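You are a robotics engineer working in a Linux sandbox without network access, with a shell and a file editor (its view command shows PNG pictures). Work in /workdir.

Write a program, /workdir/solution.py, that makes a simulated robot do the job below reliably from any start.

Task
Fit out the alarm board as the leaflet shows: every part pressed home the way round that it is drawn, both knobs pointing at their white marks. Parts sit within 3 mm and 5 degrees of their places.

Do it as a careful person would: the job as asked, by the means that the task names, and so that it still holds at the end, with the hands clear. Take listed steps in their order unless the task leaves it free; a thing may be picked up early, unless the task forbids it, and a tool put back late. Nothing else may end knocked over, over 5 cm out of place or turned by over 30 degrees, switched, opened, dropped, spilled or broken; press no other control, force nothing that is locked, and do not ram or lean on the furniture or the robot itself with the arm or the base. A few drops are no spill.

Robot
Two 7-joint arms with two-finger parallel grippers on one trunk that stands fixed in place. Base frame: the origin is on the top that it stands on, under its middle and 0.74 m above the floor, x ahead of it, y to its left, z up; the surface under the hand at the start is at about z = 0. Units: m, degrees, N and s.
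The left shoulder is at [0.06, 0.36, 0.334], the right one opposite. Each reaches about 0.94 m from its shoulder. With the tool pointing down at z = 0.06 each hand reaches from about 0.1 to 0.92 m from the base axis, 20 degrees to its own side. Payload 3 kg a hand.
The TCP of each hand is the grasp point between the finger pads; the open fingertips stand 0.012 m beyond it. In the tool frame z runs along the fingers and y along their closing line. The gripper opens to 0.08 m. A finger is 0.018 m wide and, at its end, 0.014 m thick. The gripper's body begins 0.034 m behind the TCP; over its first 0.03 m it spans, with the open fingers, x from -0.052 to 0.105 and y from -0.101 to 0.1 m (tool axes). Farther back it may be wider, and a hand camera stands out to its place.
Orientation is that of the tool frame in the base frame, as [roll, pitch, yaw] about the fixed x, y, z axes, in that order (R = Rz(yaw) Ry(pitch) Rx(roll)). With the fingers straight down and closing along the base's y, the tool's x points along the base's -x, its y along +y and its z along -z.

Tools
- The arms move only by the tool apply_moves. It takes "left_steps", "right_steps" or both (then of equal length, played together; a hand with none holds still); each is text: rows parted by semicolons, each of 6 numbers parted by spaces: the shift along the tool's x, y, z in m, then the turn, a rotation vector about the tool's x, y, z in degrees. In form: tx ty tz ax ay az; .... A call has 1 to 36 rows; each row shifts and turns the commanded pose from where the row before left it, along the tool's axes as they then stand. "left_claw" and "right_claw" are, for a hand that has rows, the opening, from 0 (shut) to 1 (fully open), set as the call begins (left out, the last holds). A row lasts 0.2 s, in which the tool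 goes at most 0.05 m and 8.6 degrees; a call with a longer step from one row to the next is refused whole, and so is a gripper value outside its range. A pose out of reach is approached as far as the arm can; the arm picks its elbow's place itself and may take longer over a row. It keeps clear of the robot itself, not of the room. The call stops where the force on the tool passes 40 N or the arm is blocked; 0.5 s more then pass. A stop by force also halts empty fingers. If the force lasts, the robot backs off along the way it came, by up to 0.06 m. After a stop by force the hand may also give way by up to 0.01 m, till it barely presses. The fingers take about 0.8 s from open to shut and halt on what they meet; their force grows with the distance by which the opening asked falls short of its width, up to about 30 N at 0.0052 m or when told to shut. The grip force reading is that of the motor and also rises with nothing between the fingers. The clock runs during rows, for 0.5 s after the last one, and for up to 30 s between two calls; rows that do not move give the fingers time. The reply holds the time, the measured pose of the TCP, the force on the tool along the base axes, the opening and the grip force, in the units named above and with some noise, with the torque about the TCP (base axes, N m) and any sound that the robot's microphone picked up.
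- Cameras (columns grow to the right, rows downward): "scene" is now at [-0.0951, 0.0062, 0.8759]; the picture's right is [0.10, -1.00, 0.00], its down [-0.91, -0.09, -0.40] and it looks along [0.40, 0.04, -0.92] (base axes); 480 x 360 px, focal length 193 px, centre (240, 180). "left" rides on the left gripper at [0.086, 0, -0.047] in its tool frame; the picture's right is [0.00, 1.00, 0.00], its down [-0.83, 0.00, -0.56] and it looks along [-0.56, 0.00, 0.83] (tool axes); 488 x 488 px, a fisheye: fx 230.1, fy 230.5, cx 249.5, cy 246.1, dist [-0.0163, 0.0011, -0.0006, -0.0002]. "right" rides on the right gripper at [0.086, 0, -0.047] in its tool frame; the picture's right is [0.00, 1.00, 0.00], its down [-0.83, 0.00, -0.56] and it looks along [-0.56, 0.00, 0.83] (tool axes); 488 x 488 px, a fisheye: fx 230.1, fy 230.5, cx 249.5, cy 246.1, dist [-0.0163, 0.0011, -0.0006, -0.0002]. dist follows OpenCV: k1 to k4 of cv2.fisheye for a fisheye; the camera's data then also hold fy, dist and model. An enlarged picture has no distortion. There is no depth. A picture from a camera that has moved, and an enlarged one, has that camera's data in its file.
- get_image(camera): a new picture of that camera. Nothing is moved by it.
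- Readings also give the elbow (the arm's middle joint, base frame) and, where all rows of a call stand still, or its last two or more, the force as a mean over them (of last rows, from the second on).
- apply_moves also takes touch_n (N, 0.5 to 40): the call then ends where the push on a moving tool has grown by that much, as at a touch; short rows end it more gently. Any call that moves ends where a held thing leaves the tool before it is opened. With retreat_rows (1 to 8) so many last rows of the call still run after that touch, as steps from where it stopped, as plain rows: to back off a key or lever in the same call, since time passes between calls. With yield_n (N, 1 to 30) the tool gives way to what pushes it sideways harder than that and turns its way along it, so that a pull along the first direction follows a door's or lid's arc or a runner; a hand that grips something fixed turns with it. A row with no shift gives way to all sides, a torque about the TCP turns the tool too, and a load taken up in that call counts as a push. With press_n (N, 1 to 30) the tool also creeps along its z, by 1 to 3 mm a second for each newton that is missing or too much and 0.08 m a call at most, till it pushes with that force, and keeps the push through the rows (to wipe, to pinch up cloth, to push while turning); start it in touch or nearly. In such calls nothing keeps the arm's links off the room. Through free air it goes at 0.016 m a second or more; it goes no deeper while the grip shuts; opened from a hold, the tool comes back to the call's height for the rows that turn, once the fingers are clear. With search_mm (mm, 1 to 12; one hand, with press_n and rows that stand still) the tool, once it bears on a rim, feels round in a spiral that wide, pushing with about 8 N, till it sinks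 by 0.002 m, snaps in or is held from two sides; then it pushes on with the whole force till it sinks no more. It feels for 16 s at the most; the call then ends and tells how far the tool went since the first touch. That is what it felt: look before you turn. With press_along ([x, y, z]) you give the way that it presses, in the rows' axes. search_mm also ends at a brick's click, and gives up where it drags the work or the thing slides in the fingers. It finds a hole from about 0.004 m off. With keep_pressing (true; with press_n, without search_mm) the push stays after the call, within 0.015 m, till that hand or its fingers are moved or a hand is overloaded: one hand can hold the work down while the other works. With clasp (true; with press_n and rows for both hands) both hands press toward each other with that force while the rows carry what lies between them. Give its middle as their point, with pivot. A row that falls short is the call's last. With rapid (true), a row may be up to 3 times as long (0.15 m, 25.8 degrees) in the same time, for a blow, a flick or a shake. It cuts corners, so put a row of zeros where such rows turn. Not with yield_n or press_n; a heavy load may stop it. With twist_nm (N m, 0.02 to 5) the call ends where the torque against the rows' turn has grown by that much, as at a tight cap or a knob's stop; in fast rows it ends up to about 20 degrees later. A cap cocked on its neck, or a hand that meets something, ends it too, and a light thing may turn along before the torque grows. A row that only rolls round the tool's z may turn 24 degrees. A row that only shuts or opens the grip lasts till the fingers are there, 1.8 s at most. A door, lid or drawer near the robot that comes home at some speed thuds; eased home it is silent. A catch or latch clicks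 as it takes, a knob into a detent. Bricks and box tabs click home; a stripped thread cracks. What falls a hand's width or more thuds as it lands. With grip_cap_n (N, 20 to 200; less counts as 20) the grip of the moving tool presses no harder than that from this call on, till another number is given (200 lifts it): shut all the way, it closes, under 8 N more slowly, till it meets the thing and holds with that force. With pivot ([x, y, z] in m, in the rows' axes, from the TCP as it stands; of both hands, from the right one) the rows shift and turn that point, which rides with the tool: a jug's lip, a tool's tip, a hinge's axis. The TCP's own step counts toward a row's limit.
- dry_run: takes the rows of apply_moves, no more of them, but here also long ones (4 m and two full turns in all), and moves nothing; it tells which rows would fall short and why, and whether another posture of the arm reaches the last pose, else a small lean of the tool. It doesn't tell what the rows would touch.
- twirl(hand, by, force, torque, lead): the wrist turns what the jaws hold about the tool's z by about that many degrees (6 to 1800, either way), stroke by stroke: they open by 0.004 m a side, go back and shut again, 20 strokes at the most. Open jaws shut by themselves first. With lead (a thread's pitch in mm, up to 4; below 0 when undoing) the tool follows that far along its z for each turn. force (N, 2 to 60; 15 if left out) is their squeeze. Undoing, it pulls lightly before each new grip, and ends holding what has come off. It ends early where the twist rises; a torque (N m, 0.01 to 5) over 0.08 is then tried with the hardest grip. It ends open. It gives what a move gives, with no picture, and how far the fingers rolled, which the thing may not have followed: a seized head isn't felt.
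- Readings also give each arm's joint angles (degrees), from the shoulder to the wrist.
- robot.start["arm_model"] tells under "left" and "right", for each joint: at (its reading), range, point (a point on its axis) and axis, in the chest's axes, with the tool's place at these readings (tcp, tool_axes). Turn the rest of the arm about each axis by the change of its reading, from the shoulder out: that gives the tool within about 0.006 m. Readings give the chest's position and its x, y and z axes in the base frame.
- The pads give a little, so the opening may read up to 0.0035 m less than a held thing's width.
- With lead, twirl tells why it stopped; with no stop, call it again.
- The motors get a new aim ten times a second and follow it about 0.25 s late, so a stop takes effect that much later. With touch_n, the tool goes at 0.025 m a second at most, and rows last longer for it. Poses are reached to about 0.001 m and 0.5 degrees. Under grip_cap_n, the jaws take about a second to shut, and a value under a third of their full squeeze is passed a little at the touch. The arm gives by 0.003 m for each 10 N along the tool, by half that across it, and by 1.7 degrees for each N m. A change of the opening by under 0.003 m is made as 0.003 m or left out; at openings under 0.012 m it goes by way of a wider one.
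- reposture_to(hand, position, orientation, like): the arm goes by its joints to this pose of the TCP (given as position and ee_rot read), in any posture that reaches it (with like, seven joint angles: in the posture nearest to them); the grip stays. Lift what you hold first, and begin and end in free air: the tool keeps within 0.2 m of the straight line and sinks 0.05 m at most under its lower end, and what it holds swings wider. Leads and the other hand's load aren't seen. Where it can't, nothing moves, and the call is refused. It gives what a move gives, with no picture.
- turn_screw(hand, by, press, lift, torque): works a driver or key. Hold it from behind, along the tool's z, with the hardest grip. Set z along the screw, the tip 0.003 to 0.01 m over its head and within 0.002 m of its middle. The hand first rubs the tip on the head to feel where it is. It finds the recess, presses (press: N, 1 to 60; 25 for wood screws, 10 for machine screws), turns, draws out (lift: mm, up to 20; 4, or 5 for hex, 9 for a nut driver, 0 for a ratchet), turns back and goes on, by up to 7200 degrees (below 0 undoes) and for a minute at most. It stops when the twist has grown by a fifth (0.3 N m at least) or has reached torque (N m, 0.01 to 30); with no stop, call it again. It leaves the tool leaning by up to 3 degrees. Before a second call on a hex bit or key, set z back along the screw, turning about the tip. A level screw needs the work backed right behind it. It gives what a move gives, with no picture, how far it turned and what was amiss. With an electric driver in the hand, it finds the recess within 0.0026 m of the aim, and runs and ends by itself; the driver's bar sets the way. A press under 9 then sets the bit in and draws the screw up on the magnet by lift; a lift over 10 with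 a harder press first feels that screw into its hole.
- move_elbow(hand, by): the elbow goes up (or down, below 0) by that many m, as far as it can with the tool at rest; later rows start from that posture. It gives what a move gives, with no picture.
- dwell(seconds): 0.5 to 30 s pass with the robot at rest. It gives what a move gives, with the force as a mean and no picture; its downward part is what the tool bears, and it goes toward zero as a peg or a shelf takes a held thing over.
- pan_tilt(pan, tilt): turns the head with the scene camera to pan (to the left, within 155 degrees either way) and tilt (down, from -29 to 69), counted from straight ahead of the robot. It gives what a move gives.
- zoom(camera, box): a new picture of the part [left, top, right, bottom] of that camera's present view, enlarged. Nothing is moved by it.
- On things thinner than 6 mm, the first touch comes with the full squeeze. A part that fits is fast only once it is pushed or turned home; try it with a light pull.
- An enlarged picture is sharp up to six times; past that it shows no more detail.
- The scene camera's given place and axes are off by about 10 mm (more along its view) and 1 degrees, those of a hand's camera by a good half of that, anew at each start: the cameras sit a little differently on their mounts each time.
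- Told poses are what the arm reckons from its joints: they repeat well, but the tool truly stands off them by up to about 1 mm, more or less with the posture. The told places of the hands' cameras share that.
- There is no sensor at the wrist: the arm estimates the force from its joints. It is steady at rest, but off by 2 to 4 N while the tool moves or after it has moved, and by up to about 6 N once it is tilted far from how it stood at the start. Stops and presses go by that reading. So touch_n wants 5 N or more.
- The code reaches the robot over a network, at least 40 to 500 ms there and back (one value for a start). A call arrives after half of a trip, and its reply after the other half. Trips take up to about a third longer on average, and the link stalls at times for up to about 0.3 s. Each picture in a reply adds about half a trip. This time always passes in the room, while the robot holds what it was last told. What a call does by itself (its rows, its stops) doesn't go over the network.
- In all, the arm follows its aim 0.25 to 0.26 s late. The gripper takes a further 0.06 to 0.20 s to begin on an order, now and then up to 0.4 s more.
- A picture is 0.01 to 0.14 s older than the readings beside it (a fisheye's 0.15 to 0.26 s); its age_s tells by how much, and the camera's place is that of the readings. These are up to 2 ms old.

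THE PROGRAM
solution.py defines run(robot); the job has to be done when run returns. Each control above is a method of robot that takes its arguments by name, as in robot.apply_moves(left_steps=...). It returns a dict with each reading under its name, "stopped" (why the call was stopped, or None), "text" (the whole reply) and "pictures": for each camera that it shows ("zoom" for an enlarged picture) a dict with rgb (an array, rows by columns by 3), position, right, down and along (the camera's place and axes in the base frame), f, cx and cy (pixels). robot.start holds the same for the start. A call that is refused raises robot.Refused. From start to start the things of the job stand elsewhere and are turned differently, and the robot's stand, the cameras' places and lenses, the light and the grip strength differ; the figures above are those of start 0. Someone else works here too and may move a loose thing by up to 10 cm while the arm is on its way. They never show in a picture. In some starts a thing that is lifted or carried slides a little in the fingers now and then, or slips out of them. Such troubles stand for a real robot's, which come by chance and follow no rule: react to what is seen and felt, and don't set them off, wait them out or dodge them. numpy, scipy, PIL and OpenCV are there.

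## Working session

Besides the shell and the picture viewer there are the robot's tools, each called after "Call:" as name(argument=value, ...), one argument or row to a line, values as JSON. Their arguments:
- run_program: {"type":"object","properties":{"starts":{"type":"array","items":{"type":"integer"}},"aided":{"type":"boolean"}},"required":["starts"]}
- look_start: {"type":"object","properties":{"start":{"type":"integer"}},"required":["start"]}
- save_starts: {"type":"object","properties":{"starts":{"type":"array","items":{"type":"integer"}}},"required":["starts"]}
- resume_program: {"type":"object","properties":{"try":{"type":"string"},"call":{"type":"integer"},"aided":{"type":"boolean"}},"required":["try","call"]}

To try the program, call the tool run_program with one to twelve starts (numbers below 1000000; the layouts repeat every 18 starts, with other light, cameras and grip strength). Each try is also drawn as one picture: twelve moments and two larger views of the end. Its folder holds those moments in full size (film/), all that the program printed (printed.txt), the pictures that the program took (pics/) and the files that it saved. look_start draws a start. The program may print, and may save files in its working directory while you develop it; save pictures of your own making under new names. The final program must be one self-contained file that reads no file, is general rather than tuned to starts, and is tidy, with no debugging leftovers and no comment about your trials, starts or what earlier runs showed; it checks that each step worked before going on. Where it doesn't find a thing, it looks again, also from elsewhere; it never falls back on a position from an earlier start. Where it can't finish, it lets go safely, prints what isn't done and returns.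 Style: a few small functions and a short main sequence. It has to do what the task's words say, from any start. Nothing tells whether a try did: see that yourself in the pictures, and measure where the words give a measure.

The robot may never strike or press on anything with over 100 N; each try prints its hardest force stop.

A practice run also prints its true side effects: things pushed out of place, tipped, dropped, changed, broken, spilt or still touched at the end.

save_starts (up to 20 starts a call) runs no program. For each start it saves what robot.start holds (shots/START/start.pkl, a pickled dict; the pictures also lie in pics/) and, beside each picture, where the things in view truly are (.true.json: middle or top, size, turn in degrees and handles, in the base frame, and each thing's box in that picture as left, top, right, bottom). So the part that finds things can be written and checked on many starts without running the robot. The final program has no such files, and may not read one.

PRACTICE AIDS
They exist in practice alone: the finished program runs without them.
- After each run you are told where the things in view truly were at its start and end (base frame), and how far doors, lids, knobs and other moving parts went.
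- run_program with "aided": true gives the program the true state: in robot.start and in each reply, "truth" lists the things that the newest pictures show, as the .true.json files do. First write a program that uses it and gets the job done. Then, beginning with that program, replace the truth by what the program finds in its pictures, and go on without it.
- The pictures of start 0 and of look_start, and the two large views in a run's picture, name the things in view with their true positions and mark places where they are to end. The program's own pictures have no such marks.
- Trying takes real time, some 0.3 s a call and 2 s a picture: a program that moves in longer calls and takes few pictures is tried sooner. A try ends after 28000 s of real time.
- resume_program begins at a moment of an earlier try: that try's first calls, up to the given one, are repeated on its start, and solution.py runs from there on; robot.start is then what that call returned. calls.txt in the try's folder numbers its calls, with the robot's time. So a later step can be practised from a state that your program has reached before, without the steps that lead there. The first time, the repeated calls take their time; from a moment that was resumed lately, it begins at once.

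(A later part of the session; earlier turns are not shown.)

```bash
cd /workdir && cat src/look.py src/world.py
```

```text
from arm import *
from search import *
# ---------------------------------------------------------------- finding things

SIDES = np.r_[np.eye(3), -np.eye(3)]
SLANTS = unit(np.array([up for up in itertools.product((-1.0, 0.0, 1.0), repeat=3) if 0 < np.abs(up).sum() < 3]))


class Head:
    """The scene camera."""

    def __init__(self, robot):
        robot.pan_tilt(pan=0, tilt=62)
        self.robot, self.correction, self.calibrated = robot, np.eye(4), False
        self.whole = View(robot.get_image(camera="scene")["pictures"]["scene"], 1.0)
        self.table_colour = self.whole.colour_at(grid((0.14, 0), (0.05, 0.2), 0.01))

    def picture(self, points, zoom):
        """A view of the area that some points span, pieced together from enlarged pictures."""
        pixels, tile = self.whole.correct(self.correction).pixels(points).clip(0, self.whole.size), self.whole.size // zoom
        counts = np.ceil(np.ptp(pixels, axis=0) / tile).astype(int)
        corner = np.clip((pixels.min(0) + pixels.max(0) - counts * tile) / 2, 0, self.whole.size - counts * tile).astype(int)
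        tiles = [[self.robot.zoom(camera="scene", box=np.r_[corner + tile * (i, j), corner + tile * (i + 1, j + 1)].tolist())
                  ["pictures"]["zoom"] for i in range(counts[0])] for j in range(counts[1])]
        rgb = np.vstack([np.hstack([picture["rgb"] for picture in row]) for row in tiles])
        return View({**tiles[0][0], "rgb": rgb}, 0.95).correct(self.correction).balance(self.table_colour)


def map_ground(world, view):
    """Finds the bare table, the walls at its far and right edges, and the cloths on it."""
    spots = grid(CORNER + CELLS * MM / 2, CELLS * MM / 2 - MM, 2 * MM)
    pixels, size = view.pixels(spots), tuple(CELLS // 2)
    table, cloth = (np.uint8(broad((view.resembles(pixels, COLOURS.index(name)) * view.shows(pixels) > 0.5).reshape(size), 3))
                    for name in ("table", "cloth"))
    far, (right, left) = np.flatnonzero(table.sum(1) > 100)[-1], np.flatnonzero(table.sum(0) > 60)[[0, -1]]
    heights = np.where(cloth, np.minimum(0.014 + MM * cv2.distanceTransform(cloth, cv2.DIST_L2, 3), 0.035), 0)
    heights[:, left + 20:], heights[far - 5:], heights[:, :right + 5] = 0.035, 2, 2
    world.ground = heights.astype(np.float32).repeat(2, 0).repeat(2, 1)
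    world.bare = spots[cv2.erode(table, np.ones((9, 9))).ravel() > 0][::20]


def find_fixtures(world, view):
    """Finds the leaflet, the board and the trays."""
    for shape in (LEAFLET, BOARD, *TRAYS):
        middle, reach, yaws = ((0.62, 0), (0.2, 0.45), range(-120, -59, 5)) if shape is LEAFLET else ((0.36, 0), (0.26, 0.6), None)
        found = search(shape, [view], grid(middle, reach, 0.012), [10, 10, 4, 0.3, 0.3, 5], yaws=yaws, most=2500)
        if not found or found[0][1] < 0.3:
            raise Trouble("the leaflet, the board or a tray is not to be seen")
        pose = found[0][0]
        if shape is not LEAFLET:
            poses = [pose, pose @ turn("z", 180)] + ([world.fixtures[shape]] if shape in world.fixtures else [])
            fits = [fit(shape, pose, [view], [8, 8, 5, 0.3, 0.3, 3], blurs=(8, 5, 3, 2)) for pose in poses]
            pose = max(fits, key=lambda pair: pair[1] + match(shape, pair[0][None], [view])[0])[0]
        world.fixtures[shape] = level(pose)
        view.discount(shape, world.fixtures[shape])


def overview(job):
    job.use(None)
    view = job.head.picture(grid((0.45, 0), (0.45, 0.9), 0.15), 2)
    map_ground(job.world, view)
    find_fixtures(job.world, view)


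def refit(world, shape, views, blurs):
    """Fits the board or a tray anew, near where it was. Gives its pose in these views, or None."""
    pose, share = fit(shape, world.fixtures[shape], views, [3, 3, 1, 0.3, 0.3, 1], world.things(without=shape), blurs)
    if share > 0.5:
        world.fixtures[shape] = level(pose)
        return pose


def floor_spots(terrain, middle, reach, step):
    """Spots on the table, the trays and the board."""
    spots = grid(middle, reach, step)
    spots[:, 2] = terrain.height(spots, -8)
    return spots[spots[:, 2] < 0.015]


def glimpses(part, view, spots, others):
    """Places where a view may show a part: how much speaks for each, how well its colours agree, and the pose."""
    shape = part.shape
    for ups, keep in (([UP], 4), (SIDES[SIDES[:, 2] < 1], 5)):
        for pose, _ in search(shape, [view], spots, [3, 3, 3, 15, 15, 15], ups, most=600, keep=keep):
            pose, share = fit(shape, pose, [view], [2, 2, 2, 8, 8, 8], others, (2, 1, 1))
            score = match(shape, pose[None], [view])[0]
            doubt = sum(np.linalg.norm(apply(pose, shape.centre) - spot) < 0.015 for spot in part.mirages)
            if score * share > 0.22 and doubt < 2:
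                weight = score * share * evidence(shape, pose, [view], others) * shape.radius ** 2
                yield min(weight, 3.1e-5) if doubt else weight, score, pose


def find_parts(world, view, parts):
    """Looks for parts all over a view. The clearest are taken first, so that nothing is taken for two parts."""
    for part in parts:
        part.pose = None
    others = world.things()
    for shape, pose in others:
        view.discount(shape, pose, *((0.3, False) if shape is BOARD or shape in TRAYS else ()))
    spots = floor_spots(world.terrain(), (0.35, 0), (0.35, 0.75), 4 * MM)
    spots = spots[view.shows(view.pixels(spots))]
    for least in (9e-5, 3e-5):
        found = [(*row, shape) for shape, part in {part.shape: part for part in parts if part.pose is None}.items()
                 for row in glimpses(part, view, spots, others) if row[0] > least]
        for _, score, pose, shape in sorted(found, key=lambda row: -row[0]):
            part = next((part for part in parts if part.shape is shape and part.pose is None), None)
            if part and match(shape, pose[None], [view])[0] > 0.85 * score:
                part.pose = pose
                view.discount(shape, pose)


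def survey(job):
    """Finds everything anew with the scene camera."""
    overview(job)
    world = job.world
    view = job.head.picture(np.r_[grid((0.33, 0), (0.28, 0.6), 0.04)], 6)
    for shape in (BOARD, *TRAYS):
        refit(world, shape, [view], (6, 4, 2, 1.5, 1))
    find_parts(world, view, [part for part in world.parts if part.plugged is None])


def hunt(job, part):
    """Looks for a part with the hands' cameras: first where it was last, on the board and behind the shoulders."""
    world = job.world
    likely = np.array([[0.15, -0.36, 0], [0.15, 0.36, 0]] if part.lost_at is None else [part.lost_at, world.fixtures[BOARD][:3, 3]])
    spots = floor_spots(world.terrain(), (0.36, 0), (0.24, 0.64), 0.16)
    for spot in [*likely, *sorted(spots, key=lambda spot: np.linalg.norm(likely - spot, axis=1).min())]:
        with contextlib.suppress(Trouble):
            find_parts(world, look(job, spot * [1, 1, 0], 0.14, 0.26), [other for other in world.parts if other.pose is None])
        if part.pose is not None:
            return
    part.pose, part.mirages = world.seats(part)[0], []


def look(job, point, radius, away, earlier=(), arms=None):
    """Brings a hand's camera about that far away from a point, on another side than in earlier views, for a view."""
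    tools, costs = [], []
    for lean, sight, farther in itertools.product((0, -20, 20, -40), (10, 30, 45), (1, 1.25, 1.6)):
        spot = job.arms[0].camera[:3, 3] + farther * away * turn("y", -sight)[:3, 2]
        for yaw in range(0, 360, 24):
            tools.append(shift(*point) @ turn("z", yaw) @ turn("y", lean) @ DOWN @ shift(*-spot))
            costs.append(abs(lean) / 60 + abs(sight - lean - 32) / 30 + 2 * (farther - 1))
    tools, terrain = np.array(tools), job.world.terrain()
    sights = unit((tools @ job.arms[0].camera)[:, :3, 3] - point)
    for view in earlier:
        costs += 4 * np.exp(-np.sum((sights - unit(view.pose[:3, 3] - point)) ** 2, 1) / 0.35)
    near, far = terrain.clearance(tools, np.r_[HAND_POINTS, finger_points(0.08)], (25, 45))
    costs += np.where(near < 0.02, np.inf, far < 0.025)
    for _, arm, _, joints in job.choices(arms or job.arms, tools, costs, terrain, Arm.reach)[:3]:
        job.use(arm)
        if arm.width < 0.07:
            arm.grip(0.08)
        with contextlib.suppress(NoWay):
            arm.travel(joints, terrain)
            return arm.picture(point, radius)
    raise Trouble("no camera gets near enough")


def settle(world, part, views):
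    """Finds exactly how a part lies in close views of it. Tells whether it is there."""
    shape, others, terrain = part.shape, world.things(without=part), world.terrain(without=part)
    pose, rated = part.pose, []
    for step in range(3):
        if step < 2:
            spots = floor_spots(terrain, apply(pose, shape.centre)[:2], 0.021, 3 * MM)
            guesses = [pose] + [guess for guess, _ in search(shape, views, spots, [3, 3, 3, 15, 15, 15], SLANTS, most=100)]
        else:
            guesses = nudge(shape, pose, np.radians([[0, 0, 0, 0, 0, yaw] for yaw in (90, 180, 270)] + [[0, 0, 0, 180, 0, 0]]))
        for guess in guesses:
            pose, share = fit(shape, guess, views, [3, 3, 3, 10, 10, 10], others, (2.5, 1.5, 0.8, 0.4, 0.3))
            corners = apply(pose, shape.corners)
            share *= (corners[:, 2] - terrain.height(corners, -4).clip(max=0.014)).min() > -3 * MM
            rating = share + evidence(shape, pose, views, others)
            rated.append((rating + crispness(shape, pose, views, others) + 0.05 * pose[2, 2], share > 0.5 and rating > 0.8, pose))
        _, found, pose = max(rated, key=lambda row: row[0])
    if found:
        world.put(part, pose)
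    return found


def examine(job, part):
    """Looks closely at a part and its surroundings from two sides."""
    world, views = job.world, []
    for _ in range(2):
        views.append(look(job, part.middle, part.shape.radius + 0.04, 0.14, views))
    for shape in (BOARD, *TRAYS):
        if (np.abs(apply(inverse(world.fixtures[shape]), part.middle)) < shape.corners.max(0) + 0.04).all():
            if refit(world, shape, views, (3, 2, 1, 0.5)) is None and part.plugged is not None:
                raise Trouble("the board is not where it was")
    if not settle(world, part, views):
        part.mirages.append(part.middle)
        part.plugged = None
        raise Trouble(f"the {part.name} is not where it was")
    for other in world.parts:
        if other is not part and other.pose is not None and other.plugged is None and np.linalg.norm(other.middle - part.middle) < 0.06:
            settle(world, other, views)
    return views


# ---------------------------------------------------------------- calibration

def sight_board(view, guess):
    """The board's pose in a view of a camera that may sit some way off its told place."""
    poses = [polish(BOARD, guess, [view], [8, 8, 8, 1, 1, 2])[0]]
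    poses += [pose for pose, _ in search(BOARD, [view], grid(guess[:2, 3], 0.048, 0.008), [7, 7, 8, 1, 1, 5], keep=2)]
    fits = [fit(BOARD, pose, [view], [5, 5, 8, 2, 2, 3], blurs=(4, 3, 2, 1, 0.5, 0.3)) for pose in poses]
    pose, share = max(fits, key=lambda pair: pair[1])
    return pose if share > 0.55 else None


def hand_eye(sightings, board):
    """The camera's correction and the board's pose that agree best with (view, points on the board, their pixels)."""
    def poses(x):
        return twist(x[:6]), board @ twist([x[6], x[7], 0, 0, 0, x[8]])

    def misses(x):
        correction, pose = poses(x)
        return np.concatenate([x[:6] / 0.03] + [(view.correct(correction).pixels(apply(pose, points)) - pixels).ravel()
                                                / view.scale / MM for view, points, pixels in sightings])
    result = least_squares(misses, np.zeros(9), loss="soft_l1", f_scale=0.5)
    if result.fun.std() > 0.8:
        raise Trouble("the views of the board do not agree")
    return poses(result.x)


def calibrate_hand(job, arm):
    """Finds where a hand's camera sits from views of the board."""
    world, views, sightings = job.world, [], []
    marks = grid((0, 0), (0.09, 0.045), 0.045, 0.02)
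    for x, y, radius, away in [(0, 0, 0.14, 0.24), *((x, y, 0.08, 0.15) for x, y in ((0.04, 0), (-0.04, 0), (0, 0.02), (0, -0.02)))]:
        view = look(job, apply(world.fixtures[BOARD], [x, y, 0.02]), radius, away, views[1:], [arm])
        if not views:
            arm.table_colour = view.colour_at(world.bare)
            view.balance(arm.table_colour)
        views.append(view)
        pose = sight_board(view, world.fixtures[BOARD])
        if pose is not None:
            pixels = view.pixels(apply(pose, marks))
            sightings.append((view, marks[view.shows(pixels)], pixels[view.shows(pixels)]))
            arm.correction, world.fixtures[BOARD] = hand_eye(sightings, level(pose))
    if len(sightings) < 4:
        raise Trouble("the board is not seen well")


def calibrate_head(job):
    """Finds where the scene camera sits from the board as the hands have seen it."""
    job.use(None)
    board = job.world.fixtures[BOARD]
    pose = sight_board(job.head.picture(grid(board[:2, 3], 0.14, 0.14), 6), board)
    if pose is None:
        raise Trouble("the board is not where it was")
    job.head.correction, job.head.calibrated = board @ inverse(pose) @ job.head.correction, True
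from models import *
# ---------------------------------------------------------------- what stands where, and the room around it

CORNER, CELLS = np.array([-0.3, -1.1]), np.array([1300, 2200])
GAP = 2.5 * MM


def lattice(x, y, z, step):
    """Points all over a box that is given by its spans in mm."""
    points = np.array(list(itertools.product(*(np.linspace(a, b, int(np.ceil((b - a) / step)) + 1) for a, b in (x, y, z)))))
    return points[((points == points.min(0)) | (points == points.max(0))).any(1)] * MM


FINGER_POINTS = np.r_[lattice((-9, 9), (0, 17.5), (-6, 12), 3), lattice((-11, 11), (3, 23.5), (-14, -6), 5),
                      lattice((-11, 11), (3, 29.5), (-34, -14), 7)]
HAND_POINTS = np.r_[lattice((-20, 20), (-96, 96), (-42, -34), 8), lattice((-26, 26), (-102, 102), (-105, -42), 13),
                    lattice((-51.5, -26), (-16, 16), (-92, -44.5), 8), lattice((26, 96), (-20, 20), (-64, -51), 8),
                    lattice((80, 105), (-20, 20), (-95, -64), 10)]


def finger_points(width):
    """Points all over the fingers, from where they hold something of that width to where they have let go of it."""
    points = FINGER_POINTS + [0, width / 2, 0]
    return np.r_[points, points * [1, -1, 1]]


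class Terrain:
    """The height of everything on the table, on a grid of 1 mm."""

    def __init__(self, ground, things):
        heights = np.zeros_like(ground)
        for points in sorted((apply(pose, points) for shape, pose in things for _, points in shape.solids),
                             key=lambda points: points[:, 2].max()):
            corners = cv2.convexHull(((points[:, :2] - CORNER)[:, ::-1] / MM * 16).astype(np.int32))
            cv2.fillConvexPoly(heights, corners, float(points[:, 2].max()), shift=4)
        self.maps = {0: np.maximum(heights, ground)}
        coarse = cv2.dilate(self.maps[0], np.ones((11, 11), np.uint8))[::10, ::10]
        dome = 0.065 ** 2 - (np.mgrid[-6:7, -6:7] ** 2).sum(0) * 1e-4
        self.under_balls = ndimage.grey_dilation(coarse, footprint=dome > 0, structure=np.sqrt(dome.clip(0)))

    def height(self, points, margin=0):
        """The highest ground within a margin (mm) around points; with a margin below 0, the lowest."""
        if margin not in self.maps:
            disc = cv2.getStructuringElement(cv2.MORPH_ELLIPSE if abs(margin) < 8 else cv2.MORPH_RECT, (2 * abs(margin) + 1,) * 2)
            self.maps[margin] = (cv2.dilate if margin > 0 else cv2.erode)(self.maps[0], disc)
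        return self.maps[margin][self.cells(points, 1)]

    def cells(self, points, size):
        return tuple((((points[..., k] - CORNER[k]) / (size * MM)) + 0.5).astype(int).clip(0, CELLS[k] // size - 1) for k in (0, 1))

    def clearance(self, tools, points, margins):
        """For each margin and each pose of the tool, the least height of points of the hand above the ground."""
        tools, points = np.float32(tools), np.float32(points)
        placed = points @ tools[:, :3, :3].transpose(0, 2, 1) + tools[:, None, :3, 3]
        return np.array([(placed[..., 2] - self.height(placed, margin)).min(-1) for margin in margins])

    def crowding(self, tools, width, costs):
        """Adds to the costs of poses for how tight they are with that width in the hand; infinite where it would touch."""
        costs = costs + np.where(slant(tools) < 60, 0, np.inf)
        for points, margins, heights in ((finger_points(width), (1, 2, 4), (0.3, 0.9, 1.9)), (HAND_POINTS, (5, 12, 25), (1, 3, 3))):
            free = np.flatnonzero(costs < np.inf)
            for rows in np.array_split(free, len(free) // 1000 + 1):
                tight = self.clearance(tools[rows], points, margins) < np.array(heights)[:, None] * MM
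                costs[rows] += np.where(tight[0], np.inf, [1.5, 0.5] @ tight[1:])
        return costs

    def headroom(self, balls):
        """For rows of balls that cover an arm, the least height above the ground."""
        return (balls[..., 2] - self.under_balls[self.cells(balls, 10)]).min(-1)


class Flat(Terrain):
    """A table with nothing on it."""

    def clearance(self, tools, points, margins):
        corners = points[ConvexHull(points).vertices]
        return np.tile((tools[:, 2, :3] @ corners.T).min(1) + tools[:, 2, 3], (len(margins), 1))


FLAT = Flat(np.zeros(CELLS, np.float32), [])


class Part:
    """A part, its place on the board, and what is known of it."""

    def __init__(self, name, x, y, z):
        self.name, self.shape, self.place = name, SHAPES[name], shift(x * MM, y * MM, z * MM)
        self.pose = self.plugged = None  # where it is; and where on the board, while it is in its socket
        self.pressed = self.done = False
        self.lost_at, self.mirages = None, []  # where it was last, and where it was not, though it seemed to be

    @property
    def middle(self):
        return apply(self.pose, self.shape.centre)


class World:
    """What is known of the table and the things on it."""

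    def __init__(self):
        self.parts = [Part(*place) for place in PLACES]
        self.fixtures = {}
        self.ground = np.zeros(CELLS, np.float32)
        self.bare = np.zeros((0, 3))

    def things(self, without=None):
        """Shapes and poses of all that is known, but for one part or fixture."""
        for part in self.parts:
            if part.plugged is not None:
                part.pose = self.fixtures[BOARD] @ part.plugged
        return ([(shape, pose) for shape, pose in self.fixtures.items() if shape is not without]
                + [(part.shape, part.pose) for part in self.parts if part.pose is not None and part is not without])

    def terrain(self, without=None):
        return Terrain(self.ground, [(TRUNK, np.eye(4)), *self.things(without)])

    def seats(self, part):
        """The poses in which a part is home."""
        ways = SYMMETRY.get(part.name, 1)
        return np.array([self.fixtures[BOARD] @ part.place @ turn("z", 360 * k / ways) for k in range(ways)])

    def misfit(self, part):
        """How a part lies against the nearest of its seats: aside and too high (m), tipped and turned (degrees)."""
        offset = min((inverse(seat) @ part.pose for seat in self.seats(part)), key=angle)
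        turned = 0 if part.name == "siren" else np.degrees(rotvec(offset)[2])
        return np.linalg.norm(offset[:2, 3]), offset[2, 3], slant(offset @ DOWN), turned

    def put(self, part, pose):
        """Notes where a part is. One that is in its socket goes along with the board from now on."""
        part.pose, part.plugged, part.lost_at = pose, None, pose[:3, 3]
        aside, high, tipped, turned = self.misfit(part)
        if aside < 2.5 * MM and high < 4 * MM and tipped < 8 and (abs(turned) < 20 or part.name == "knob"):
            part.plugged = inverse(self.fixtures[BOARD]) @ pose
```

```bash
cd /workdir && cat src/geo.py src/kinem.py src/search.py src/fit.py
```

```text
import contextlib
import functools
import itertools

import cv2
import numpy as np
from scipy import ndimage
from scipy.optimize import least_squares
from scipy.spatial import ConvexHull
from scipy.spatial.transform import Rotation

MM = 0.001
UP = np.array([0.0, 0.0, 1.0])


# ---------------------------------------------------------------- frames

def shift(x=0.0, y=0.0, z=0.0):
    T = np.eye(4)
    T[:3, 3] = x, y, z
    return T


def frame(rotation, position=(0, 0, 0)):
    T = shift(*position)
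    T[:3, :3] = rotation
    return T


def twist(v):
    """The frame that is shifted by v[:3] and turned by the rotation vector v[3:6]."""
    return frame(cv2.Rodrigues(np.array(v[3:6], float))[0], v[:3])


def turn(axis, degrees):
    return twist(np.r_[0, 0, 0, np.radians(degrees) * np.eye(3)["xyz".index(axis)]])


def inverse(T):
    return frame(T[:3, :3].T, -T[:3, :3].T @ T[:3, 3])


def apply(T, points):
    return np.asarray(points) @ T[:3, :3].T + T[:3, 3]


def rotvec(T):
    return Rotation.from_matrix(T[:3, :3]).as_rotvec()


def angle(T):
    return np.degrees(np.linalg.norm(rotvec(T)))


def distance(A, B):
    return np.linalg.norm(A[:3, 3] - B[:3, 3])


def unit(v):
    return v / np.maximum(np.linalg.norm(v, axis=-1, keepdims=True), 1e-12)


def chain(*choices):
    """Every product of one (frame, cost) pair from each list: the frames, and the sums of their costs."""
    frames, costs = np.eye(4)[None], np.zeros(1)
    for pairs in choices:
        more, extra = map(np.array, zip(*pairs))
        frames, costs = (frames[:, None] @ more).reshape(-1, 4, 4), (costs[:, None] + extra).ravel()
    return frames, costs


def slant(tools):
    """How far tools lean from pointing straight down, in degrees."""
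    return np.degrees(np.arccos(np.clip(-tools[..., 2, 2], -1, 1)))


def level(T):
    """The frame put flat on the table."""
    return shift(*T[:2, 3]) @ turn("z", np.degrees(np.arctan2(T[1, 0], T[0, 0])))


def metric(spread):
    """Three lengths in mm and three angles in degrees, as metres and radians."""
    return np.array(spread) * np.repeat([MM, np.pi / 180], 3)


DOWN = turn("y", 180)
from geo import *
# ---------------------------------------------------------------- arm kinematics

# The joint angles within which the elbow stays up and the wrist is not flipped.
PLAIN = np.array([[-125, -80, -80, 0, -100, -30, -360], [125, 99, 80, 180, 100, 130, 360]])


def spins(axis, angles):
    cross = np.cross(np.eye(3), axis)
    return np.eye(3) + np.sin(angles)[:, None, None] * cross + (1 - np.cos(angles))[:, None, None] * cross @ cross


def angle_about(axis, a, b):
    """The turn about an axis that takes a toward b."""
    return np.arctan2(np.cross(a, b) @ axis, (a * b).sum(-1) - (a @ axis) * (b @ axis))


def two_turns(first, second, a, b, branch):
    """The turns about two square axes that together take a to b; nan where there are none."""
    between = (b @ first)[..., None] * first + (a @ second)[..., None] * second
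    rest = (a * a).sum(-1) - (between * between).sum(-1)
    between = between + (branch * np.sqrt(np.where(rest < 0, np.nan, rest)))[:, None] * np.cross(first, second)
    return angle_about(first, between, b), angle_about(second, a, between)


class Kinematics:
    """Forward and inverse kinematics of one arm, for many postures at once."""

    def __init__(self, start, side):
        model, chest = start["arm_model"][side], np.array(start["chest position"])
        self.rest, self.limits = np.radians(model["at"]), np.radians(np.clip(np.transpose(model["range"]), *PLAIN))
        self.points, self.axes = np.array(model["point"]) + chest, unit(np.array(model["axis"]))
        self.tool = frame(np.array(model["tool_axes"]).T, model["tcp"] + chest)

    def forward(self, q):
        """For rows of joint angles: the tool's poses, and the middles of balls that cover the arm from the elbow on."""
        T, points, axes = np.tile(np.eye(4), (len(q), 1, 1)), [], []
        for point, axis, change in zip(self.points, self.axes, (q - self.rest).T):
            points.append(T[:, :3, :3] @ point + T[:, :3, 3])
            axes.append(T[:, :3, :3] @ axis)
            T[:, :3, :3] = T[:, :3, :3] @ spins(axis, change)
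            T[:, :3, 3] = points[-1] - T[:, :3, :3] @ point
        T = T @ self.tool
        balls = [points[3] + part * (points[4] - points[3]) + side * 0.06 * axes[3 if part < 0.5 else 5]
                 for part in (0, 0.35, 0.7, 1) for side in (-1, 1)]
        return T, np.stack(balls + [points[6] - back * T[:, :3, 2] for back in (-0.02, 0.07, 0.13)], 1)

    def postures(self, pose):
        """Rows of joint angles that reach a pose, found for each degree of the last joint."""
        (shoulder, _, _, elbow, wrist, _, hand), axes = self.points, self.axes
        last, wrist_branch, shoulder_branch = (grid.ravel() for grid in np.meshgrid(
            np.arange(*self.limits[:, 6], np.radians(1)) - self.rest[6], (-1, 1), (-1, 1)))
        whole = pose @ inverse(self.tool)
        seen = spins(axes[6], last) @ (apply(inverse(whole), shoulder) - hand) + hand - wrist
        fore, upper = wrist - elbow, shoulder - elbow
        cosine = (fore @ fore + upper @ upper - (seen * seen).sum(1)) / (2 * np.linalg.norm(fore) * np.linalg.norm(upper))
        bent = angle_about(axes[3], fore, upper)
        bend = bent - np.sign(bent) * np.arccos(np.where(np.abs(cosine) < 0.985, cosine, np.nan))
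        lower = [bend, *two_turns(axes[4], axes[5], seen, spins(axes[3], -bend) @ upper - fore, wrist_branch), last]
        R = whole[:3, :3]
        for axis, change in zip(axes[:2:-1], lower[::-1]):
            R = R @ spins(axis, -change)
        swing, lean = two_turns(axes[0], axes[1], axes[2], R @ axes[2], shoulder_branch)
        roll = angle_about(axes[2], axes[1], spins(axes[1], -lean) @ spins(axes[0], -swing) @ R @ axes[1])
        q = (np.array([swing, lean, roll, *lower]).T + self.rest - self.limits[0]) % (2 * np.pi) + self.limits[0]
        return q[((q > self.limits[0] + 0.06) & (q < self.limits[1] - 0.06)).all(1)]

    def strain(self, q):
        """How awkward postures are: near a joint's limit, or with the elbow or the wrist swung out."""
        gap = np.minimum(q - self.limits[0], self.limits[1] - q)
        near = np.maximum(0, 1 - gap / np.radians([20, 20, 20, 12, 20, 20, 25]))
        return (near ** 2 + [0.03, 0, 0.25, 0, 0.08, 0, 0.01] * q ** 2).sum(1)
from fit import *
# ---------------------------------------------------------------- searching pictures for shapes by their colours

def match(shape, poses, views, blur=0.0, sparse=1):
    """How well the colours in the pictures agree with the shape at each pose, from 0 to 1."""
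    total, trust = np.zeros(len(poses)), np.full(len(poses), 1e-3)
    for view in views:
        T = (inverse(view.pose) @ poses).astype(np.float32)
        middles = T[:, :3, :3] @ shape.centre + T[:, :3, 3]
        inside = np.flatnonzero(view.shows(view.project(middles)))
        toward = np.rint(-3 * np.einsum("nij,ni->nj", T[inside, :3, :3], unit(middles[inside]))).astype(int)
        _, first, group = np.unique(toward @ [100, 10, 1], return_index=True, return_inverse=True)
        for k, direction in enumerate(toward[first]):
            points, colours, weights = (row[::sparse] for row in shape.pattern(tuple(direction)))
            rows = inside[group == k]
            pixels = view.project(points @ T[rows, :3, :3].transpose(0, 2, 1) + T[rows, None, :3, 3])
            visible = view.shows(pixels)
            agreement = np.where(visible, view.resembles(pixels, colours, blur), 0.25) @ weights * sparse
            total[rows] += visible.mean(1) ** 6 * agreement
            trust[rows] += visible.mean(1) ** 6
    return total / trust


def evidence(shape, pose, views, others):
    """How much of the pictures a shape explains by its colours, less what speaks against it, in units of its own size."""
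    total = 0.0
    for view in views:
        span = np.linspace(-1.2, 1.2, 70) * shape.radius * view.scale
        pixels = view.pixels(apply(pose, shape.centre)) + np.stack(np.meshgrid(span, span), -1).reshape(-1, 2)
        pixels = pixels[view.shows(pixels)]
        depth, colour = cast([(shape, pose)], view, pixels)
        pixels, depth, colour = (row[colour >= 0] for row in (pixels, depth, colour))
        if len(pixels):
            seen = cast([*others, *view.fingers], view, pixels)[0] > depth - 3 * MM
            total += (view.resembles(pixels, colour) - 0.35)[seen].sum() / 70 ** 2 * 5
    return total / len(views)


def crispness(shape, pose, views, others):
    """How much of a shape's edges the pictures show, less what they lack of them, in units of its own girth."""
    total = 0.0
    for view in views:
        index, pixels, across, colours, _ = outline(shape, pose, view, others)
        if len(index):
            offsets, quality = find_edges(view, pixels, across, colours, 8)
            near = (quality * np.exp(-0.5 * (offsets / (0.4 * MM * view.scale)) ** 2)).max(1)
            total += (near / (near + 0.1) - 0.5) @ np.linalg.norm(shape.edges[index, 1], axis=1) / (6 * shape.radius)
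    return total / len(views)


def polish(shape, pose, views, spread):
    """The pose nearby, within a spread in mm and degrees, at which the colours agree best, and its score."""
    random, spread = np.random.default_rng(0), metric(spread)
    mean = np.zeros(6)
    for width in np.geomspace(spread, 0.1 * spread, 12):
        steps = mean + width * random.normal(size=(160, 6))
        scores = match(shape, nudge(shape, pose, steps), views, blur=width[0]) - 0.003 * ((steps / spread) ** 2).sum(1)
        mean = steps[np.argsort(-scores)[:8]].mean(0)
    poses = nudge(shape, pose, mean[None])
    return poses[0], match(shape, poses, views)[0]


def likely_spots(shape, spots, views, most):
    """Those spots at which the colours of the shape stand out most from their surroundings."""
    _, colours, weights = shape.pattern((0, 0, 3))
    mix = np.bincount(colours, np.abs(weights), len(COLOURS)) * (np.array(COLOURS) != "pale")
    response = np.zeros(len(spots))
    for view in views:
        share = np.tensordot(mix, view.maps, 1).astype(np.float32)
        near, far = (cv2.blur(share, (int(k * shape.radius * view.scale),) * 2) for k in (1.1, 3))
        pixels = view.pixels(spots + shape.centre[2] * UP)
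        inside = view.shows(pixels)
        column, row = pixels[inside].astype(int).T
        response[inside] = np.maximum(response[inside], (near - far)[row, column])
    best = np.argsort(-response)[:most]
    return spots[best[response[best] > 0.2 * response.max(initial=0.01)]]


def upended(up):
    """The turn that brings a side of a thing to the top."""
    axis = np.cross(up, UP)
    return twist(np.r_[0, 0, 0, np.arccos(np.clip(up[2], -1, 1)) * (unit(axis) if axis.any() else np.eye(3)[0])])


def resting(shape, attitude):
    """The shape in that attitude, standing on the origin with its middle above it."""
    return shift(*-apply(attitude, shape.centre)[:2], -apply(attitude, shape.corners)[:, 2].min()) @ attitude


def search(shape, views, spots, spread, ups=(UP,), yaws=None, most=400, keep=4):
    """The best (pose, score) pairs for a shape that rests over one of the spots with one of the given sides up."""
    spots = likely_spots(shape, spots, views, most)
    yaws = yaws or range(0, 360, 10 if shape.radius > 0.03 else 20)
    turns = [resting(shape, turn("z", yaw) @ upended(up)) for up in ups for yaw in yaws]
    poses = np.tile(turns, (len(spots), 1, 1))
    poses[:, :3, 3] += np.repeat(spots, len(turns), 0)
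    poses = poses[np.argsort(-match(shape, poses, views, spread[0] * MM, sparse=6))[:len(poses) // 12 + 1]]
    scores, found = match(shape, poses, views, 0.7 * spread[0] * MM) + 0.04 * poses[:, 2, 2], []
    middles = poses[:, :3, :3] @ shape.centre + poses[:, :3, 3]
    while len(found) < keep and scores.max(initial=0) > 0.1:
        best = scores.argmax()
        found.append(polish(shape, poses[best], views, spread))
        near = np.linalg.norm(middles - middles[best], axis=1) < shape.radius
        alike = (poses[:, :3, :3] * poses[best, :3, :3]).sum((1, 2)) > 2.2
        scores = np.where(near & alike, 0, scores - 0.06 * near)
    return sorted(found, key=lambda pair: -pair[1])


def grid(middle, reach, step, z=0.0):
    """Spots on a level grid."""
    x, y = (m + np.arange(-r, r + step / 2, step) for m, r in zip(middle, np.broadcast_to(reach, 2)))
    return np.stack(np.meshgrid(x, y, [z], indexing="ij"), -1).reshape(-1, 3)
from shape import *
# ---------------------------------------------------------------- fitting shapes to the edges in pictures

def cast(things, view, pixels):
    """Depth and colour at pixels, for (shape, pose) pairs."""
    rays = view.rays(pixels)
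    cameras = [inverse(pose) @ view.pose for _, pose in things]
    hits = np.array([shape.cast(T[:3, 3], rays @ T[:3, :3].T) for (shape, _), T in zip(things, cameras)])
    depth, colour = hits[hits[:, 0].argmin(0), :, np.arange(len(rays))].T
    return depth, colour.astype(int)


def outline(shape, pose, view, others):
    """The edge points of a shape that show, with their pixels, normals, colours on each side and weights."""
    T = inverse(view.pose) @ pose
    points, normals = apply(T, shape.edges[:, 0]), shape.edges[:, 2:] @ T[:3, :3].T
    facing = (np.einsum("nkj,nj->nk", normals, points) < 0).sum(1)
    sharp = (normals[:, 0] * normals[:, 1]).sum(1)
    keep = np.flatnonzero(((facing == 1) | ((facing == 2) & (sharp < 0.8))) & view.shows(view.project(points), 6))
    pixels = view.project(points[keep])
    along = view.project(points[keep] + shape.edges[keep, 1] @ T[:3, :3].T) - pixels
    across = unit(along)[:, ::-1] * [1, -1]
    depth, colour = cast([(shape, pose), *others, *view.fingers], view, np.r_[pixels - 1.5 * across, pixels + 1.5 * across, pixels])
    colour = colour.reshape(3, -1)[:2].T
    crease = colour[:, 0] == colour[:, 1]
    seen = (depth.reshape(3, -1)[2] > points[keep, 2] - 0.25 * MM) & ~(crease & (sharp[keep] > 0.75))
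    weight = np.minimum(np.linalg.norm(along, axis=1) / 5, 1) * np.where(crease, 0.4, 1)
    return keep[seen], pixels[seen], across[seen], colour[seen], weight[seen]


def find_edges(view, pixels, across, colours, reach):
    """Along each normal, the offsets of the likeliest edges in the picture and how good they are."""
    steps = np.arange(-reach - 3, reach + 4)
    spots = pixels[:, None] + steps[None, :, None] * across[:, None]
    profile = sum(view.sample(spots + k * across[:, None, ::-1] * [1, -1], view.image) for k in (-2, 0, 2)) / 3
    slope = np.linalg.norm(profile[:, 4:-2] - profile[:, 2:-4], axis=2)
    contrast = np.linalg.norm(profile[:, 5:-1] - profile[:, 1:-5], axis=2) / (profile[:, 3:-3].max(2) + 25)
    quality = contrast ** 2 / (contrast ** 2 + 0.2 ** 2)
    colours = np.where(np.isin(colours, [COLOURS.index(tint) for tint in TINTS]), COLOURS.index("pale"), colours)
    for side, beside in zip(colours.T[..., None], (spots[:, :-6], spots[:, 6:])):
        quality *= np.where(side < 0, 1, 0.1 + 0.9 * np.maximum(view.resembles(beside, side), 0.3 * view.resembles(beside, 0)))
    before, here, after = slope[:, :-2], slope[:, 1:-1], slope[:, 2:]
    quality = quality[:, 1:-1] * ((here > before) & (here >= after))
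    offset = steps[4:-4] + 0.5 * (after - before) / np.maximum(2 * here - before - after, 1e-6)
    best = np.argsort(-quality, axis=1)[:, :4]
    return np.take_along_axis(offset, best, 1).clip(-reach, reach), np.take_along_axis(quality, best, 1)


def nudge(shape, pose, steps):
    """The pose shifted and turned about the shape's middle, in its own axes, by each row of steps."""
    moves = np.tile(np.eye(4), (len(steps), 1, 1))
    moves[:, :3, :3] = Rotation.from_rotvec(steps[:, 3:]).as_matrix()
    moves[:, :3, 3] = shape.centre + steps[:, :3] - moves[:, :3, :3] @ shape.centre
    return pose @ moves


def fit(shape, pose, views, spread, others=(), blurs=(1.5, 0.8, 0.4, 0.25), axes=np.eye(4)):
    """The pose nearby at which a shape lies on the edges in the pictures, and the share of its outline that is found.

    spread is how far the pose may be off, in mm and degrees along the axes; blurs are the mm that each round forgives.
    """
    stiffness = np.kron(np.eye(2), axes[:3, :3].T @ pose[:3, :3]) / metric(spread)[:, None]
    prior, moved = stiffness.T @ stiffness, np.zeros(6)
    for blur in blurs:
        rows = []
        for view in views:
            index, pixels, across, colours, weight = outline(shape, pose, view, others)
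            if len(index):
                T, points, width = inverse(view.pose) @ pose, shape.edges[index, 0], max(blur * MM * view.scale, 1.0)
                slope = np.c_[across * view.f, (across * (view.middle - pixels)).sum(1)] / apply(T, points)[:, 2:] @ T[:3, :3]
                offsets, quality = find_edges(view, pixels, across, colours, int(2.5 * width) + 3)
                rows.append((np.c_[slope, np.cross(points - shape.centre, slope)] / width, offsets / width, quality, weight,
                             colours[:, 0] != colours[:, 1]))
        if not rows:
            return pose, 0.0
        (slopes, offsets, quality, weight, border), step = map(np.concatenate, zip(*rows)), np.zeros(6)
        for width in np.geomspace(1, 0.65, 8):
            miss = offsets - (slopes @ step)[:, None]
            match = quality * np.exp(-0.5 * (miss / width) ** 2)
            share = match / (match.sum(1, keepdims=True) + 0.08) * weight[:, None] / (3 * width) ** 2
            step = step + np.linalg.solve((slopes.T * share.sum(1)) @ slopes + prior,
                                          slopes.T @ (share * miss).sum(1) - prior @ (moved + step))
        pose, moved = nudge(shape, pose, step[None])[0], moved + step
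    near = (quality * np.exp(-0.5 * miss ** 2)).max(1)
    return pose, float(np.average(1.1 * near / (near + 0.1), weights=weight * border + 1e-9))
```

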